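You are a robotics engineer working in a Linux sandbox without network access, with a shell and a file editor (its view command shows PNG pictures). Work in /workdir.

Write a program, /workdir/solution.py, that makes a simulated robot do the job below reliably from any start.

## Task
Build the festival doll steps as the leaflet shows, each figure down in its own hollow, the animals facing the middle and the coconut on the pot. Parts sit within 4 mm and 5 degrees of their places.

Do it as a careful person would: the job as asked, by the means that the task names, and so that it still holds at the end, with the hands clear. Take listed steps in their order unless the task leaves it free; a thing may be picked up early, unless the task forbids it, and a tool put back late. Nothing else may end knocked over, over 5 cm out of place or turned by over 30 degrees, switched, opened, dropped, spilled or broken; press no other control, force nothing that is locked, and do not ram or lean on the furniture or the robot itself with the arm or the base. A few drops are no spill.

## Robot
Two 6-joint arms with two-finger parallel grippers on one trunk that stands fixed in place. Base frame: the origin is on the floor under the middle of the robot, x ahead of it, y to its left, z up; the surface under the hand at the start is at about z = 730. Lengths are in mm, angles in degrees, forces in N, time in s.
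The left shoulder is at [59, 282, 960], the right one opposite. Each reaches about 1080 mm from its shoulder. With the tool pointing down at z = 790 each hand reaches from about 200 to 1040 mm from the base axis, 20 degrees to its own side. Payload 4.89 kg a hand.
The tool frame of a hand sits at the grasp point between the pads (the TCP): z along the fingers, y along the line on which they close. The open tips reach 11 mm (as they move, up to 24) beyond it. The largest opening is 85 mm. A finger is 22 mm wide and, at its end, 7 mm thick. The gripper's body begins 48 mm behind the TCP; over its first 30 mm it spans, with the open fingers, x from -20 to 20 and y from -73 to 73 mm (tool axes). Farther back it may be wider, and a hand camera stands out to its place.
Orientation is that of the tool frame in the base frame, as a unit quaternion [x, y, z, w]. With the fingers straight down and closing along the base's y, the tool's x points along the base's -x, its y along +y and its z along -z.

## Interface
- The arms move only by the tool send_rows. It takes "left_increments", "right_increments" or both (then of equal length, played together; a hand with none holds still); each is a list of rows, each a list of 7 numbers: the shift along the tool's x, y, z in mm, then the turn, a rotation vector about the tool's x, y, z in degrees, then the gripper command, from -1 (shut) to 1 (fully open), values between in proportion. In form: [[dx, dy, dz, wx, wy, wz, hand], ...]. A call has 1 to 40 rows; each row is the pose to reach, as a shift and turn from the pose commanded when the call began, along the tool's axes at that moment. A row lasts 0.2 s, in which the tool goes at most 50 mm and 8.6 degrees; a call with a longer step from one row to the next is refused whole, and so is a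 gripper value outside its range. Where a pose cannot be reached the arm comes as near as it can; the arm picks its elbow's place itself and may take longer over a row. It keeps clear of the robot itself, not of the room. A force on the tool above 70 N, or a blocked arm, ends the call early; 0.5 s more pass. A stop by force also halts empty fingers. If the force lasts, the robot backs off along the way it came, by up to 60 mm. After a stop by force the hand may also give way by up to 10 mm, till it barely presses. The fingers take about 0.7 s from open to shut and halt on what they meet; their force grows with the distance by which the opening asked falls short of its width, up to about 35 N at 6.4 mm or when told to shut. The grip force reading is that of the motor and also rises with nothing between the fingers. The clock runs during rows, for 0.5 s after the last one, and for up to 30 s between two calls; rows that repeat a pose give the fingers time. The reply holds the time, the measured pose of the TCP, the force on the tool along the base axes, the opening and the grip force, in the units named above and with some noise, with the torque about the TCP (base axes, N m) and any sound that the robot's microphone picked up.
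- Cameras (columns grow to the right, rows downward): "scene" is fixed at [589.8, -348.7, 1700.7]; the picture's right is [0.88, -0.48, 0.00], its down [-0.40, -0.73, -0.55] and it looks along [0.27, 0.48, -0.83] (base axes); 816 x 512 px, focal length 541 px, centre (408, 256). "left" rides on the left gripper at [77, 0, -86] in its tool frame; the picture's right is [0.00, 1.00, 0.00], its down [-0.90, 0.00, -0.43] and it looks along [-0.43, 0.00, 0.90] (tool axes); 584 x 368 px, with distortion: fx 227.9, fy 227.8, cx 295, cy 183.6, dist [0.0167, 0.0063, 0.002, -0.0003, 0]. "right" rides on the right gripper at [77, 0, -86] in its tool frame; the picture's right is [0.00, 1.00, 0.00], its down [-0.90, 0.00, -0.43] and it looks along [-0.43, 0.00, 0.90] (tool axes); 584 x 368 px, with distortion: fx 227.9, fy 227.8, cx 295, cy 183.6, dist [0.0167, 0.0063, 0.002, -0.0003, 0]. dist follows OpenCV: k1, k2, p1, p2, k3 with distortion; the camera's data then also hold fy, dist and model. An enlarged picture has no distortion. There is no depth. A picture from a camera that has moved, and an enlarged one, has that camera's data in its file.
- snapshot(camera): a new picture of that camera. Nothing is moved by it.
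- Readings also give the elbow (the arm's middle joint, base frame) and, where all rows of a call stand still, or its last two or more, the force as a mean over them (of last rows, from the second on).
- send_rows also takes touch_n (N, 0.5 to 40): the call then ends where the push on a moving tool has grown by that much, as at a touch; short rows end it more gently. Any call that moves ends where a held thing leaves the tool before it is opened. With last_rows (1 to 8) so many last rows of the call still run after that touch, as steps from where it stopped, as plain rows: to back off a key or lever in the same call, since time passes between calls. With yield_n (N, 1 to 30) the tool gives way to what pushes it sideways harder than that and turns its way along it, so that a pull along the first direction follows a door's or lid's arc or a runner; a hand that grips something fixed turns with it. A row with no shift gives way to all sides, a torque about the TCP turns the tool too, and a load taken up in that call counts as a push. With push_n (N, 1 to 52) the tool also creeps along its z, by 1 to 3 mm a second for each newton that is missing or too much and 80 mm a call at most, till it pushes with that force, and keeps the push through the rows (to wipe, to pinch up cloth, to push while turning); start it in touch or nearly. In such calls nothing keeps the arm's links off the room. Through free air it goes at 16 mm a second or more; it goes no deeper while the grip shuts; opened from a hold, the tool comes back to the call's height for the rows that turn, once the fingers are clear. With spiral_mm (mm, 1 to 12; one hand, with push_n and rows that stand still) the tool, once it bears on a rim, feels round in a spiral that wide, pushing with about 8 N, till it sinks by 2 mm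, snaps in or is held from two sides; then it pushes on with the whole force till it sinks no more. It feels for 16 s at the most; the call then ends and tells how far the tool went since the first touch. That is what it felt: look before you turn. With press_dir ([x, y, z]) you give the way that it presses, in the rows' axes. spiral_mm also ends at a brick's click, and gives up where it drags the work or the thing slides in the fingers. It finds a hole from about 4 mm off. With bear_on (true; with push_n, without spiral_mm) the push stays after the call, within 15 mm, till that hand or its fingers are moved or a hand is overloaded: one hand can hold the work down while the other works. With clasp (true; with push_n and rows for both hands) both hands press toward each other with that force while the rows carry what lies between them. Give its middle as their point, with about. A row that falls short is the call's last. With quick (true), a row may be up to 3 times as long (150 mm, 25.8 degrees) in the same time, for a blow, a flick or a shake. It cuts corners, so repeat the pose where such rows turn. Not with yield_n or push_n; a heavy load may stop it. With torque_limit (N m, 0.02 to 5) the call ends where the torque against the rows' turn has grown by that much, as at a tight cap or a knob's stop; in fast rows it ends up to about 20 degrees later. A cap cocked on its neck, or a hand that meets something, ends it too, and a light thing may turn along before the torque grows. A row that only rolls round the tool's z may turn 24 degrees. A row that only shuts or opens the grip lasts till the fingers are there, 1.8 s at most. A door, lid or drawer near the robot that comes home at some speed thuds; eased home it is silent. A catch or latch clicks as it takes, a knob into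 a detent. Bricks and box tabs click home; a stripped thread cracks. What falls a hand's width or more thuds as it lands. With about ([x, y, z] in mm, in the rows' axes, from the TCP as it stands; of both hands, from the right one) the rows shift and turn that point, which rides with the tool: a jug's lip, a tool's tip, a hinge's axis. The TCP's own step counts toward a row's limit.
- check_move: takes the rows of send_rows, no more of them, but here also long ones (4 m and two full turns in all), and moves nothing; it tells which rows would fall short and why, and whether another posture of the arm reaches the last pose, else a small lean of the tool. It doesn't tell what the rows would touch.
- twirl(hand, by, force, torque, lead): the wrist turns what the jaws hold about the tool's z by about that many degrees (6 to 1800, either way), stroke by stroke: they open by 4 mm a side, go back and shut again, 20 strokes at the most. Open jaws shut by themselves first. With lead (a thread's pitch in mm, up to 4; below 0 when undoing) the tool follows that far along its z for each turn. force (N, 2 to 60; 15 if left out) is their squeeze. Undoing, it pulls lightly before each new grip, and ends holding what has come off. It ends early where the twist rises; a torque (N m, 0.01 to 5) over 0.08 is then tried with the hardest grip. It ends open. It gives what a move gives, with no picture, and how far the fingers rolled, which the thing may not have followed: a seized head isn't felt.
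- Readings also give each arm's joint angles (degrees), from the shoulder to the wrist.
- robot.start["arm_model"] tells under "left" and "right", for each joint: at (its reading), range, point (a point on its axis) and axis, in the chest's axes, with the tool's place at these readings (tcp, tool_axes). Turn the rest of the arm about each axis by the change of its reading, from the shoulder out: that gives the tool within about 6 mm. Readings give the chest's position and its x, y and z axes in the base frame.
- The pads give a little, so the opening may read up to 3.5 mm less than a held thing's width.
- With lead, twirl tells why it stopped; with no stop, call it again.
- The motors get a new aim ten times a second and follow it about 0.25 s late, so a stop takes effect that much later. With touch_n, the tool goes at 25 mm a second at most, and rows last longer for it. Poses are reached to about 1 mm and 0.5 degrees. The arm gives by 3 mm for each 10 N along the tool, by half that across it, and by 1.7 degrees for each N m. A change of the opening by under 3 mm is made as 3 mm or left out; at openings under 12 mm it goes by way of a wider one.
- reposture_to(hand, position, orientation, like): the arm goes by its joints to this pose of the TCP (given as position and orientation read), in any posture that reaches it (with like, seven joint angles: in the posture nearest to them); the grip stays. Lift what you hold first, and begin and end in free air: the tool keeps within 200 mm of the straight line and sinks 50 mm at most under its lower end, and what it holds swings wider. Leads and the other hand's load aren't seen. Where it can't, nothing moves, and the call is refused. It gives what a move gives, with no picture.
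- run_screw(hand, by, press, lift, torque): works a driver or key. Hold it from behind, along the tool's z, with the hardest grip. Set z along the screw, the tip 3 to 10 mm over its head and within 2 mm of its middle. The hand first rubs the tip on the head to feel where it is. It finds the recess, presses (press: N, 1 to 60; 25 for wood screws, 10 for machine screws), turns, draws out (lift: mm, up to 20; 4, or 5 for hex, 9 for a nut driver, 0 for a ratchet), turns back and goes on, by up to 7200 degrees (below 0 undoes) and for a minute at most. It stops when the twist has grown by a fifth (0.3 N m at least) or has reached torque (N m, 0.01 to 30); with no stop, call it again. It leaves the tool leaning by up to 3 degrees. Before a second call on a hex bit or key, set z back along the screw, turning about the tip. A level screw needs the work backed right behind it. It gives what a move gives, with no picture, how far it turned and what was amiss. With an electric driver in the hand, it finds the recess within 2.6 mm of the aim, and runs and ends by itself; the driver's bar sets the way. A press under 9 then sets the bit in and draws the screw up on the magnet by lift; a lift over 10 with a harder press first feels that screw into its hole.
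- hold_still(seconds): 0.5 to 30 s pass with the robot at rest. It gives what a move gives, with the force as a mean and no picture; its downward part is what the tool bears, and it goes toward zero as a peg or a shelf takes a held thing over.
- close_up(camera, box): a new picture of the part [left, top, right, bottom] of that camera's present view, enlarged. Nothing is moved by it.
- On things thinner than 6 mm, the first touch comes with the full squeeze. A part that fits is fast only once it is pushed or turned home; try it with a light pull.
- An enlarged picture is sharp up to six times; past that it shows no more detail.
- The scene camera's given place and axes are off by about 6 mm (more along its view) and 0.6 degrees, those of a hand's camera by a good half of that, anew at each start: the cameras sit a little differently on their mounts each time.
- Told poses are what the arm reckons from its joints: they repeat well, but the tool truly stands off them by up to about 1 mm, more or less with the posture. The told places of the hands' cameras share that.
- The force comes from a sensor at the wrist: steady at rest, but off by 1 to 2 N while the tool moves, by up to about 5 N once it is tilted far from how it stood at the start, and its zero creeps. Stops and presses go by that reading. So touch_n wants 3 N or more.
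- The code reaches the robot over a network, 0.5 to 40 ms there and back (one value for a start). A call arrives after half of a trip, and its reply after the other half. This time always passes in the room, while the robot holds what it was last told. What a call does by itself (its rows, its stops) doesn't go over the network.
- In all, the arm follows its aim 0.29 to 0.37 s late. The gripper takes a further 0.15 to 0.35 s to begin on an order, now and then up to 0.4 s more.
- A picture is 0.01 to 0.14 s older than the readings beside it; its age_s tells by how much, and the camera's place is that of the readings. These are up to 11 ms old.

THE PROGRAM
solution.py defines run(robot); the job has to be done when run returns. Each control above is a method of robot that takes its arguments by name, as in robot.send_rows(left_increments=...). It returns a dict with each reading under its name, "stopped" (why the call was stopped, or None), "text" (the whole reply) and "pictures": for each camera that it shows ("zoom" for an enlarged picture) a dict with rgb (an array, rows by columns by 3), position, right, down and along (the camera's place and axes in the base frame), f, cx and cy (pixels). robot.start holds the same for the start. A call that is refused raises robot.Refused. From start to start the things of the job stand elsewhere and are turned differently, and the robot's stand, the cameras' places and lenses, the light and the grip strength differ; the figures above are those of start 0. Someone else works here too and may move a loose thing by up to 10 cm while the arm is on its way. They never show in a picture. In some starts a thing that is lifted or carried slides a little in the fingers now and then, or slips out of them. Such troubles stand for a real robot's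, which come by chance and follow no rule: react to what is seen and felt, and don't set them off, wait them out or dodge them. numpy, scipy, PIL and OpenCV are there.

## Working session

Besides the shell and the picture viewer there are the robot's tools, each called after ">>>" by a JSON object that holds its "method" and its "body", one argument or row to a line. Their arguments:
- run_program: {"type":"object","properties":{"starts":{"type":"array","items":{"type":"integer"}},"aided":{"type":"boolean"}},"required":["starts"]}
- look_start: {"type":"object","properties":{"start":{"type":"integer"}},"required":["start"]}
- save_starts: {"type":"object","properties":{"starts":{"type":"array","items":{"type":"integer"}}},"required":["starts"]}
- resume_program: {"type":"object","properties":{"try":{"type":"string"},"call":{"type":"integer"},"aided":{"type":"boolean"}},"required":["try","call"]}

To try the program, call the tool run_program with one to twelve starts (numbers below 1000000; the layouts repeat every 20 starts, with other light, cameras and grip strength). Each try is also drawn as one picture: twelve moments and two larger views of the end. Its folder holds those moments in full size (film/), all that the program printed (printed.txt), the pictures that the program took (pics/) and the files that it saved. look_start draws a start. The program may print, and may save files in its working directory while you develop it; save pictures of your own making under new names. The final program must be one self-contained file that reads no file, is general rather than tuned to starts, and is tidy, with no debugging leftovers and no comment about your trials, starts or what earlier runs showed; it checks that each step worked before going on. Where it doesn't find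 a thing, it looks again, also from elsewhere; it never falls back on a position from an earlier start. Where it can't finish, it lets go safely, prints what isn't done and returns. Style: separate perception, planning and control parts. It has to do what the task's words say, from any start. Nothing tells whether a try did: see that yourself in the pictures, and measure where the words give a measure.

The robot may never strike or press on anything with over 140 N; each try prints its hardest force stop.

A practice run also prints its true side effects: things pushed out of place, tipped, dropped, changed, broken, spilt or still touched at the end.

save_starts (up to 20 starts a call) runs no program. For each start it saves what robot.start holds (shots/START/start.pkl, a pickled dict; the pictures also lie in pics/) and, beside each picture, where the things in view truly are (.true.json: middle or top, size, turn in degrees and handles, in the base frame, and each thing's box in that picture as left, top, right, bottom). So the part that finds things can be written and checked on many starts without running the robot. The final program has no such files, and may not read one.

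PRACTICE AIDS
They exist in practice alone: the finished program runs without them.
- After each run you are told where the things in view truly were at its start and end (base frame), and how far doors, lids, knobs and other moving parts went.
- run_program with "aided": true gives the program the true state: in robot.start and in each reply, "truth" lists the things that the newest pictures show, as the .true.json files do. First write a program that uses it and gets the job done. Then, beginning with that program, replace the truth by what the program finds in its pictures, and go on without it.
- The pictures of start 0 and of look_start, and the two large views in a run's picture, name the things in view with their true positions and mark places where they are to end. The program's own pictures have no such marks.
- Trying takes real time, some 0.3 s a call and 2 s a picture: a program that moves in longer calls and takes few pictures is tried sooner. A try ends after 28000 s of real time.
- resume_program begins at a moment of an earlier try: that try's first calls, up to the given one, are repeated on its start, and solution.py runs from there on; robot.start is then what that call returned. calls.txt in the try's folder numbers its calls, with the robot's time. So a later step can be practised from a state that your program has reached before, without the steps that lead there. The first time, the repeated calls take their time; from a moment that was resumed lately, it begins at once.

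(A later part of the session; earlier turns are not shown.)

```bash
        costs = np.where(alive, strain + ((8 - gaps) / 2.5) ** 2, np.inf)
        if np.ptp(np.array(poses)[:, :3, 3], axis=0).max() < 1:
            eyes = (stops[1] @ CAMERA_ON_TOOL)[alive, :3, 3]
            costs[alive] += 4 * room.blocks_sight(eyes, carry(poses[0], kind.shape.middle) + rise)
        return costs[copies.ravel()].reshape(len(poses), -1)

    def seat_costs(self, hand, place, grasps, without):
        rise = hover_shift(place.kind, self.world.base.pose)
        return self.station_costs(hand.arm, place.kind, self.world.seats(place), grasps, rise, Room(self.world.obstacles(without)))

    def take_costs(self, hand, thing, grasps):
        room = Room(self.world.obstacles([thing]))
        costs = self.station_costs(hand.arm, thing.kind, [thing.pose], grasps, LIFT * Z, room)[0]
        return costs + [grasp.cost for grasp in grasps]

    def choose_pick(self, place, things):
        """The hand, thing and grasp that lead to the place best: straight, by a hand-over or by setting it down."""
        grasps = grasps_of(place.kind)
        seating = {hand: self.seat_costs(hand, place, grasps, things).min(0) for hand in self.hands.values()}
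        taking = {(hand, thing): self.take_costs(hand, thing, grasps) for hand in self.hands.values() for thing in things}
        options = [(cost, hand, thing, grasp, cost + onward + 1.5 * (hand.name == "right"))
                   for (hand, thing), costs in taking.items()
                   for grasp, cost, onward in zip(grasps, costs, seating[hand]) if np.isfinite(cost)]
        if not options:
            return None
        straight = min(options, key=lambda option: option[4])
        if straight[4] < 25:
            return straight[1:4]
        onward = {hand: (seating[hand] + [grasp.cost for grasp in grasps]) for hand in seating}
        for _, hand, thing, grasp, _ in sorted(options, key=lambda option: option[0])[:25]:
            if self.choose_regrasp(hand, thing, grasp, onward):
                return hand, thing, grasp
        return straight[1:4] if np.isfinite(straight[4]) else None

    def choose_seat(self, hand, place):
        """The seat that the hand reaches best with the thing as it holds it, or None."""
        costs = self.seat_costs(hand, place, [hand.grasp], [hand.load])[:, 0]
        seats = self.world.seats(place)
        rolls = hand.arm.solve([seat @ hand.grasp.pose for seat in seats])[0][:, 5]
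        best = np.argmin(costs + np.abs(rolls - hand.joints[5]) / 200)
        return (seats[best], costs[best]) if np.isfinite(costs[best]) else (None, np.inf)

    def onward_costs(self, place, thing):
        grasps = grasps_of(place.kind)
        return {hand: self.seat_costs(hand, place, grasps, [thing]).min(0) + [grasp.cost for grasp in grasps] for hand in self.hands.values()}

    def choose_regrasp(self, hand, thing, grasp, onward):
        """A pose for the thing and, if it is to be handed over there, the other hand's grasp."""
        if thing.kind.is_figure or thing.kind is TREAD:
            spot = self.choose_spot(hand, thing, grasp, onward)
            return None if spot is None else (spot, None)
        return self.choose_hand_over(hand, thing, grasp, onward[self.other(hand)])

    def choose_spot(self, hand, thing, grasp, onward=None):
        """A free pose on a tray where the hand can set the thing down, and from where it can go on."""
        room, kind = Room(self.world.obstacles([thing])), thing.kind
        trays = self.world.all(BOARD_TRAY, FIGURE_TRAY)
        spots = np.vstack([carry(tray.pose, grid(tray.kind.shape.high * Z, 135 * X, 105 * Y, 30)) for tray in trays])
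        crowd = Room([part for part in room.parts if part[0] not in [tray.kind.shape for tray in trays] + [self.world.fixtures[0][0]]])
        spots = spots[np.argsort(np.abs(spots[:, 1] - 100) / 30 + spots[:, 0] / 10 - crowd.gaps(spots + 5 * Z, 70), kind="stable")]
        best, grasps = (np.inf, None), grasps_of(kind)
        for spot in spots[:40:4]:
            poses = [shift(*spot) @ turn(Z, yaw) for yaw in range(0, 360, 30)]
            poses = [pose for pose in poses if crowd.gaps(carry(pose, kind.shape.face_points[::4]), 20).min() > 12]
            if not poses:
                continue
            costs = self.station_costs(hand.arm, kind, poses, [grasp], LIFT * Z, room)[:, 0]
            if onward and np.isfinite(costs).any():
                costs += np.min([(self.station_costs(taker.arm, kind, poses, [grasps[k] for k in good], LIFT * Z, room) + after[good]).min(1)
                                 for taker, after in onward.items() for good in [np.argsort(after)[:8]]], axis=0)
            best = min(best, (costs.min(), poses[costs.argmin()]), key=lambda option: option[0])
            if best[0] < 12:
                break
        return best[1]

    def choose_hand_over(self, giver, thing, grasp, onward):
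        """A pose in the air and a grasp by which the other hand can take the thing there."""
        taker, grasps = self.other(giver), grasps_of(thing.kind)
        room = Room(self.world.obstacles([thing]))
        held_by = gripper(round(grasp.width + 2 * RELEASE_GAP))
        poses = np.array([shift(x, y, z) @ turn(Z, yaw) @ turn(X, tilt) @ shift(*-thing.kind.shape.middle)
                          for x, y, z in ((760, -60, 900), (720, 0, 950), (760, 0, 1010), (700, 100, 1040))
                          for yaw in range(0, 360, 30) for tilt in (0, 45, -45, 90, -90)])
        giving, reachable = giver.arm.solve(poses @ grasp.pose)
        poses, giving = poses[reachable], giving[reachable]
        for k in np.argsort(onward)[:30]:
            second = grasps[k]
            fingers = carry(inverse(grasp.pose) @ second.pose, gripper_points(round(second.width + 2 * RELEASE_GAP)))
            if not np.isfinite(onward[k]) or not len(poses) or held_by.gap(fingers).min() < 15:
                continue
            taking, reachable = taker.arm.solve(poses @ second.pose)
            reachable &= taker.arm.solve(poses @ second.pose @ shift(0, 0, -second.back))[1]
            costs = giver.arm.strain(giving) + taker.arm.strain(taking) + poses[:, 2, 3] / 100 + 2 - 2 * poses[:, 2, 2]
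            for j in [j for j in np.argsort(costs) if reachable[j]][:10]:
                points = np.vstack([gripper_points(round(grasp.width)), load_points(thing.kind, grasp)])
                both = Room(room.parts + body_of(giver, giving[j])[:1])
                if room.clearance(giver.arm, giving[j], points, 25)[0] > 20 and \
                        both.clearance(taker.arm, taking[j], gripper_points(round(second.width)), 30)[0] > 25:
                    return poses[j], second
        return None

    def opening_for(self, hand, thing, grasp):
        """As wide an opening for taking the thing as its neighbours allow."""
        room = Room(self.world.obstacles([thing]))
        joints = hand.arm.solve(thing.pose @ grasp.pose)[0]
        gaps = {extra: room.clearance(hand.arm, joints, gripper_points(round(grasp.width + extra)), 8)[0] for extra in (16, 12, 8)}
        return grasp.width + max(gaps, key=lambda extra: min(gaps[extra] + 0.01 * extra, extra / 2))

    def base_shift(self):
        """The shortest pull on the base that brings the arch's place well within reach."""
        place = next(place for place in self.world.places if place.kind is ARCH)
        base, room = self.world.base, Room(self.world.fixtures[:1])
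        beside = Room(self.world.parts([base]))
        options = []
        for distance in (0, 15, 25, 35, 44):
            pull = shift(*-distance * base.pose[:3, 0])
            if distance and beside.gaps(carry(pull @ base.pose, BASE.shape.edge_points), 10).min() < 4:
                break
            grasps, rise = grasps_of(ARCH), hover_shift(ARCH, base.pose)
            cost = min(self.station_costs(hand.arm, ARCH, [pull @ self.world.seat(place)], grasps, rise, room).min() for hand in self.hands.values())
            options.append((max(min(cost, 99), 2.0), distance))
        return -min(options)[1] * base.pose[:3, 0]
E
cat > src/g_control.py <<'E'


# =============================================================================
# Control
# =============================================================================

class Trouble(Exception):
    """A step did not go as planned."""


class Lost(Trouble):
    """A thing is not where it was thought to be."""

    def __init__(self, thing, why):
        super().__init__(f"the {thing.kind.name} {why}")
        self.thing = thing


class Hand:
    """Moves one arm and its gripper, and knows what they hold."""

    def __init__(self, robot, name):
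        self.robot, self.name, self.arm = robot, name, Arm(name)
        self.opening = FULL_OPENING
        self.load = self.grasp = None
        self.read(robot.start)
        self.aim = self.pose

    def read(self, reply):
        self.pose = frame(Rotation.from_quat(reply[f"{self.name}_orientation"]).as_matrix(), reply[f"{self.name}_position"])
        self.joints = np.delete(reply[f"{self.name}_joint angles"], 2)
        self.width = reply[f"{self.name}_width"]
        if self.load:
            self.load.pose = self.pose @ inverse(self.grasp.pose)

    def send(self, poses, rest=2, **guards):
        """Goes through the poses and rests for so many rows; tells whether nothing stopped it."""
        grip = float(np.clip(2 * self.opening / FULL_OPENING - 1, -1, 1))
        rows = [[*map(float, untwist(inverse(self.aim) @ pose)), grip] for pose in list(poses) + list(poses[-1:]) * rest]
        reply = self.robot.send_rows(**{f"{self.name}_increments": rows}, **guards)
        self.read(reply)
        arrived = not reply["stopped"] and apart(self.pose, poses[-1])[0] < 5
        self.aim = poses[-1] if arrived and not rest else self.pose
        if self.load and self.width < self.grasp.width - 5:
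            thing, self.load = self.load, None
            raise Lost(thing, "slipped out of the fingers")
        return arrived

    def travel(self, corners):
        """Follows straight lines in the joint angles, slowly near their ends."""
        poses = []
        for a, b in zip(corners, corners[1:]):
            fine = self.arm.tool(np.linspace(a, b, 40))
            lengths = [max(distance / 45, angle / 7.7) for distance, angle in map(apart, fine, fine[1:])]
            done = np.r_[0, np.cumsum(lengths)]
            count = int(np.ceil(done[-1] + 1.4))
            speeds = np.minimum(1, 0.45 * (1 + np.minimum(np.arange(count), np.arange(count)[::-1])))
            shares = np.interp(np.cumsum(speeds) / speeds.sum() * done[-1], done, np.linspace(0, 1, 40))
            poses += list(self.arm.tool(a + shares[:, None] * (b - a)))
        while poses:
            count = next((k for k, pose in enumerate(poses[:37]) if apart(self.aim, pose)[1] > 165), min(37, len(poses)))
            some, poses = poses[:count], poses[count:]
            if not self.send(some, 0 if poses else 2):
                raise Trouble(f"the {self.name} arm was held up on its way")

    def slide(self, target, step=15.0, rest=2, **guards):
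        """Goes straight to the pose, by steps of at most this length; tells whether it got there."""
        distance, angle = apart(self.aim, target)
        count = int(np.clip(np.ceil(max(distance / step, angle / 4)), 1, 37))
        return self.send([between(self.aim, target, (k + 1) / count) for k in range(count)], rest, **guards)

    def settle(self, target, within):
        for _ in range(4):
            if apart(self.pose, target)[0] > within:
                self.slide(target, rest=1)

    def set_opening(self, opening):
        self.opening = opening
        self.send([self.aim], 0)

    def close_on(self, thing, grasp):
        """Shuts the fingers; tells whether they hold something of the right width."""
        self.set_opening(0)
        if not -4.5 < self.width - grasp.width < 2.5:
            return False
        self.load, self.grasp = thing, replace(grasp)
        self.regard(thing.pose)
        return True

    def regard(self, pose):
        """Takes the held thing to be at this pose."""
        self.load.pose, self.grasp.pose = pose, inverse(pose) @ self.pose

    def let_go(self, gap=RELEASE_GAP):
        """Opens a little and draws the fingers back."""
        self.load = None
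        self.set_opening(max(self.width + gap + 1, 14))
        self.slide(self.aim @ shift(0, 0, -self.grasp.back), 12)
E
cat > src/h_job.py <<'E'


# =============================================================================
# The job
# =============================================================================

PARKED = {"left": shift(480, 520, 1030) @ TOOL_DOWN, "right": shift(480, -440, 1030) @ TOOL_DOWN}
WORK_AREA = {"left": np.array([830.0, 400.0, TABLE_Z]), "right": np.array([830.0, -80.0, TABLE_Z])}


class Builder:
    def __init__(self, robot):
        self.world = World()
        self.hands = {name: Hand(robot, name) for name in ("left", "right")}
        self.eyes = Perception(robot, self.hands, self.world)
        self.planner = Planner(self.hands, self.world)

    # ---- getting about -------------------------------------------------------

    def go(self, hand, target):
        """Moves a hand through free air, parking the other one if it is in the way."""
        if max(apart(hand.pose, target)) < 1:
            return
        route, other = self.planner.route(hand, target), self.planner.other(hand)
        if route is None and not other.load and apart(other.pose, PARKED[other.name])[0] > 10:
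            if (aside := self.planner.route(other, PARKED[other.name])) is not None:
                other.travel(aside)
                route = self.planner.route(hand, target)
        if route is None:
            raise Trouble(f"the {hand.name} arm has no free way")
        hand.travel(route)

    def face(self, hand, target, distance, azimuth, tilt, roll=0):
        """Brings a hand's camera to look at the target, as nearly as it can from this side of its shoulder."""
        toward = target - hand.arm.shoulder
        azimuth += np.degrees(np.arctan2(toward[1], toward[0]))
        wishes = [(distance + farther, azimuth + aside, tilt + more, roll)
                  for aside in (0, -20, 20) for farther in (0, 50, 100) for more in (0, 8, 16, 28)]
        pose = self.planner.viewpoint(hand, target, wishes)
        if pose is not None:
            hand.opening = FULL_OPENING
            self.go(hand, pose)
        return pose is not None

    def views_of(self, hand, target, stations, points=None):
        return [self.eyes.look(hand.name, points) for station in stations if self.face(hand, target, *station)]

    # ---- learning where things are -------------------------------------------

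    def find(self, kinds, hand, middle, first, second, distance):
        """Looks at an area from more and more sides until all things of these kinds are found."""
        views = []
        for stations in (((0, 0), (50, 15)), ((-50, 20),), ((10, 30, 180),)) if len(kinds) > 1 else (((0, 0),), ((40, 15),), ((-40, 15),)):
            views += self.views_of(hand, middle, [(distance, *station) for station in stations])
            if all([self.eyes.discover(kind, views[-2:], middle, first, second) for kind in kinds]):
                return
        raise Trouble("not found: " + ", ".join(kind.name for kind in kinds if len(self.world.all(kind)) < kind.count))

    def calibrate(self, hand):
        base = self.world.base
        for stations in (((300, 0, 18, -110), (290, 0, 32, -15), (300, 25, 25, 70), (300, 0, 25, 150)),
                         ((330, 20, 25, 120), (330, -20, 25, 40), (330, 0, 35, -50), (330, 0, 20, -130))):
            views = self.views_of(hand, base.middle, stations, base.corners(15))
            if len(views) > 2 and self.eyes.calibrate(hand.name, views):
                return
        raise Trouble(f"the {hand.name} camera could not be calibrated")

    def survey(self):
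        left, right = self.hands.values()
        self.find([BASE], left, WORK_AREA["left"] - 150 * Y, 150 * X, 200 * Y, 430)
        for hand, kind in ((left, BOARD_TRAY), (right, FIGURE_TRAY)):
            self.calibrate(hand)
            area = WORK_AREA[hand.name] + (120 * Y if hand is left else 0)
            self.find([kind], hand, area, 130 * X, 150 * Y, 450)
            tray = self.world.all(kind)[0]
            if hand is left:
                self.eyes.discover(LEAFLET, [self.eyes.look("scene")], area + 300 * X, 130 * X, 250 * Y)
            self.find(KEPT_ON[kind], hand, tray.middle + 20 * Z, 175 * tray.pose[:3, 0], 155 * tray.pose[:3, 1], 340)
        self.world.unexplored = []

    def find_again(self, thing):
        raise Trouble(f"the {thing.kind.name} could not be found again")

    # ---- taking and leaving --------------------------------------------------

    def reach_for(self, hand, thing, grasp):
        """Looks at a thing from just behind the grasp, moves in and shuts the fingers on it."""
        hand.opening = self.planner.opening_for(hand, thing, grasp)
        back = shift(0, 0, -grasp.back)
        self.go(hand, thing.pose @ grasp.pose @ back)
        if abs(hand.width - hand.opening) > 3:
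            hand.set_opening(hand.opening)
        if not self.eyes.locate(thing, [self.eyes.look(hand.name, thing.corners(8))]):
            raise Lost(thing, "is not where it was")
        target = thing.pose @ grasp.pose
        hand.slide(target @ shift(0, 0, 6 - grasp.back), rest=1)
        if not hand.slide(target, 5, 1, touch_n=6) or not hand.close_on(thing, grasp):
            hand.set_opening(grasp.width + 14)
            hand.slide(hand.aim @ back, 12)
            raise Trouble(f"the {thing.kind.name} was not gripped")

    def pick(self, hand, thing, grasp):
        self.reach_for(hand, thing, grasp)
        hand.slide(shift(0, 0, LIFT) @ hand.aim, 8, 0)

    def hand_over(self, giver, pose, grasp):
        thing = giver.load
        self.go(giver, pose @ giver.grasp.pose)
        self.reach_for(self.planner.other(giver), thing, grasp)
        giver.let_go(2 * RELEASE_GAP)

    def set_down(self, hand, pose):
        self.go(hand, shift(0, 0, LIFT) @ pose @ hand.grasp.pose)
        hand.slide(shift(0, 0, -6) @ pose @ hand.grasp.pose, 2.5, 0, touch_n=3)
        hand.let_go()

    def draw_base_near(self):
        """Slides the base toward the robot if the arch could not be put on it otherwise."""
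        pull = self.planner.base_shift()
        if pull.any():
            base, hand = self.world.base, self.hands["left"]
            grasps = grasps_of(BASE)
            self.reach_for(hand, base, grasps[np.argmin(self.planner.take_costs(hand, base, grasps))])
            hand.slide(shift(*pull) @ hand.aim, 5)
            hand.let_go()

    # ---- building ------------------------------------------------------------

    def measure(self, hand, place, watched):
        """Looks at the held thing and at its place, with the other hand's camera too if it is watching."""
        thing = hand.load
        seat = Thing(thing.kind, self.world.nearest_seat(place, thing.pose))
        points = np.vstack([thing.corners(8), seat.corners(30)])
        views = [self.eyes.look(hand.name, points)]
        if watched:
            views.append(self.eyes.look(self.planner.other(hand).name, points))
        if not self.eyes.measure(hand, place, views):
            raise Trouble(f"the {thing.kind.name} is not in the hand as it was")

    def put(self, hand, place, seat):
        """Lowers the held thing into its place and checks that it sits there."""
        thing, kind = hand.load, place.kind
        self.go(hand, shift(*hover_shift(kind, self.world.base.pose)) @ seat @ hand.grasp.pose)
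        watched = not kind.is_figure and self.face(self.planner.other(hand), self.world.base.middle + 70 * Z, 440, 5, 35)

        def over_seat(height):
            return shift(0, 0, height) @ self.world.nearest_seat(place, thing.pose) @ hand.grasp.pose

        for attempt in range(4):
            self.measure(hand, place, watched)
            hand.slide(over_seat(kind.entry + (6 if kind is SIDE else 4)), 8)
            if kind is SIDE:
                hand.slide(over_seat(kind.entry + 2.5), 2)
                self.measure(hand, place, watched)
                hand.settle(over_seat(kind.entry + 1.5), 0.25)
            hand.slide(over_seat(-3), 1.6, 0, touch_n=4)
            if hand.pose[2, 3] - over_seat(0)[2, 3] < 2:
                break
            hand.slide(over_seat(kind.entry + 8), 8)
        else:
            raise Trouble(f"the {kind.name} does not go into its place")
        hand.let_go()
        place.thing = thing
        if not self.eyes.is_seated(place, [self.eyes.look(hand.name, thing.corners(25))]):
            place.thing = None
            raise Lost(thing, "does not sit right")

    def advance(self, place):
        """Takes the next step toward filling a place."""
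        hand = next((hand for hand in self.hands.values() if hand.load), None)
        if hand is None:
            choice = self.planner.choose_pick(place, self.world.loose(place.kind))
            if choice is None:
                raise Trouble(f"no {place.kind.name} can be taken")
            return self.pick(*choice)
        seat, cost = self.planner.choose_seat(hand, place)
        regrasp = cost > 25 and self.planner.choose_regrasp(hand, hand.load, hand.grasp, self.planner.onward_costs(place, hand.load))
        if regrasp:
            return self.set_down(hand, regrasp[0]) if regrasp[1] is None else self.hand_over(hand, *regrasp)
        if seat is None:
            raise Trouble(f"the {place.kind.name} cannot be brought to its place")
        return self.put(hand, place, seat)

    def fill(self, place):
        troubles = 0
        while not place.thing and troubles < 3:
            try:
                self.advance(place)
            except Trouble as trouble:
                troubles += 1
                print(f"{place.name}: {trouble}")
                if isinstance(trouble, Lost):
                    self.find_again(trouble.thing)

    def build(self):
        self.survey()
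        self.draw_base_near()
        for place in self.world.places:
            if not place.thing:
                self.fill(place)
            if not place.thing:
                raise Trouble(f"the {place.name} could not be put in place")


def run(robot):
    builder = Builder(robot)
    try:
        builder.build()
    except (Trouble, robot.Refused) as trouble:
        print(f"Stopped: {trouble}")
    missing = [place.name for place in builder.world.places if not place.thing]
    print("Not done: " + ", ".join(missing) if missing else "The doll steps are built.")
E
sed -i 's/from dataclasses import dataclass, field/from dataclasses import dataclass, field, replace/' src/a_geometry.py
python3 - <<'E'
s=open('/workdir/src/c_body.py').read()
s=s.replace("solids.surface(5)[0], solids.surface(11)[0]","solids.surface(8)[0], solids.surface(16)[0]").replace("along(a, b, 4 if index < 8 else 12)","along(a, b, 6 if index < 8 else 18)")
s=s.replace("coarse[coarse[:, 2] <= -30], rims, solids.corners])","coarse[coarse[:, 2] <= -30], rims, np.unique(solids.corners, axis=0)])")
open('/workdir/src/c_body.py','w').write(s)
E
cat > dev/t15.py <<'E'
exec(open('dev/dl.py').read())
class R: 
    def __init__(s,k): s.start=pickle.load(open(f'shots/{k}/start.pkl','rb'))
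def truth(s):
    import json; T={}
    for c in ('scene','left','right'):
        for t in json.load(open(f'shots/{s}/pics/000_{c}.true.json'))['things']: T[(t['name'],tuple(t['centre']))]=t
    return list(T.values())
KN={k.name:k for k in(BASE,SIDE,APRON,ARCH,TREAD,PARROT,ELEPHANT,COW,TOWER,DRUM,POT,LAMP,BASKET,COCONUT)}; KN['trayL']=BOARD_TRAY; KN['trayR']=FIGURE_TRAY
def mk(s):
    b=Builder(R(s)); W=b.world; W.unexplored=[]
    for n,T in layout(truth(s)):
        W.things.append(Thing(KN[n],T))
        if KN[n].blocks is not None: W.fixtures.append((blocks_shape(8),T@turn(Z,KN[n].blocks)))
    return b
def tele(h,T): h.pose=h.aim=T; h.joints=h.arm.solve(T)[0][0]
def desc(T): z=T[:3,2]; return f't{np.degrees(np.arccos(-z[2])):.0f}'
def sim(s,verbose=True):
    b=mk(s); W,P=b.world,b.planner; out=[]
    for h in b.hands.values(): tele(h,PARKED[h.name])
    pull=P.base_shift(); W.move_stand(shift(*pull)); out.append(f'pull{np.linalg.norm(pull):.0f}')
    def go(h,T):
        t=time.time(); r=P.route(h,T)
        if r is None: o=P.other(h); (o.load or tele(o,PARKED[o.name])); r=P.route(h,T)
        tele(h,T)
        if h.load: h.load.pose=T@inverse(h.grasp.pose)
        return ('!NOROUTE' if r is None else str(len(r)))+(f'[{time.time()-t:.0f}s]' if time.time()-t>2 else '')
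    for pl in W.places:
        t0=time.time(); txt=pl.name.replace(' ','_')+':'
        for k in range(6):
            h=next((h for h in b.hands.values() if h.load),None)
            if h is None:
                c=P.choose_pick(pl,W.loose(pl.kind))
                if c is None: txt+='!NOPICK'; break
                h,th,g=c; h.width=h.opening=P.opening_for(h,th,g); txt+=f'{h.name[0]}{desc(th.pose@g.pose)}c{P.take_costs(h,th,[g])[0]:.0f}r'+go(h,th.pose@g.pose@shift(0,0,-g.back))
                h.width=g.width; h.load,h.grasp=th,g; tele(h,shift(0,0,LIFT)@th.pose@g.pose); continue
            seat,cost=P.choose_seat(h,pl); rg=cost>25 and P.choose_regrasp(h,h.load,h.grasp,P.onward_costs(pl,h.load)); th=h.load
            if rg and rg[1] is None:
                txt+='>SPOT'+go(h,shift(0,0,LIFT)@rg[0]@h.grasp.pose); th.pose=rg[0]; h.load=None; tele(h,rg[0]@h.grasp.pose@shift(0,0,-h.grasp.back))
            elif rg:
                txt+='>HO'+go(h,rg[0]@h.grasp.pose); o=P.other(h); o.width=o.opening=22; txt+=go(o,rg[0]@rg[1].pose@shift(0,0,-rg[1].back)); tele(o,rg[0]@rg[1].pose); o.load,o.grasp,o.width=th,rg[1],7; h.load=None; tele(h,h.pose@shift(0,0,-h.grasp.back))
            elif seat is None: txt+='!NOSEAT'; h.load=None; break
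            else:
                txt+=f'>c{cost:.0f}r'+go(h,shift(*hover_shift(pl.kind,W.base.pose))@seat@h.grasp.pose); th.pose=seat; pl.thing=th; h.load=None; h.width=h.opening=h.grasp.width+8; tele(h,seat@h.grasp.pose@shift(0,0,-h.grasp.back)); break
        if not pl.thing: pl.thing=W.loose(pl.kind)[0]; pl.thing.pose=W.seat(pl)
        if verbose or '!' in txt or 'SPOT' in txt or 'HO' in txt or 's]' in txt: out.append(txt+(f'({time.time()-t0:.0f}s)' if verbose else ''))
    print(s,' '.join(out),flush=True)
if __name__=='__main__':
    print(len(gripper_points(30)))
    for s in sys.argv[2:]: sim(int(s),sys.argv[1]=='v')
E
time python3 dev/t15.py v 2 3
```

```text
1101
2 pull0 left_side:lt10c1r2>c0r4(1s) right_side:lt0c0r!NOROUTE>c0r4(2s) arch:rt40c3r2>HO33>c0r3(2s) apron:lt0c0r3>c0r4(2s) low_tread:lt0c0r3>c0r4(1s) middle_tread:lt0c0r3>c0r4(1s) top_tread:lt0c0r3>c2r4(1s) pot:lt10c0r3>c1r4(3s) left_parrot:lt20c3r3>c1r4(2s) right_parrot:!NOPICK(13s) coconut:lt10c1r3>c3r3(2s) tower:lt20c0r3>c0r4(1s) left_elephant:!NOPICK(16s) right_elephant:!NOPICK(18s) drum:lt0c0r3>c0r3(3s) left_cow:lt40c3r4>c6r4[2s](4s) right_cow:rt40c3r2>c6r4(2s) basket:lt10c0r4>c1r4[3s](8s) left_lamp:lt0c0r3>c0r3(3s) right_lamp:lt10c0r3>c0r3(2s)
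3 pull15 left_side:lt10c1r2>c0r4(1s) right_side:lt0c0r!NOROUTE>c0r4(2s) arch:rt20c1r2>HO33>c2r3(1s) apron:lt0c0r3>c0r4(1s) low_tread:lt0c0r3>c0r3(1s) middle_tread:lt0c0r3>c0r3(1s) top_tread:lt0c0r3>c2r3(1s) pot:lt10c0r3>c1r4(3s) left_parrot:lt20c3r3>c1r4(2s) right_parrot:rt0c0r2>SPOT3lt0c3r3>c9r3(2s) coconut:lt0c1r2>c1r3(1s) tower:lt10c0r3>c0r4(1s) left_elephant:!NOPICK(14s) right_elephant:!NOPICK(15s) drum:lt0c0r3>c0r3(2s) left_cow:lt40c3r4>c6r4[2s](3s) right_cow:lt40c3r4>c6r3(2s) basket:lt0c0r3>c0r4(3s) left_lamp:lt0c0r3>c0r3(2s) right_lamp:lt10c0r4>c0r3(2s)
real	2m30.720s
user	3m5.505s
sys	0m0.697s
```

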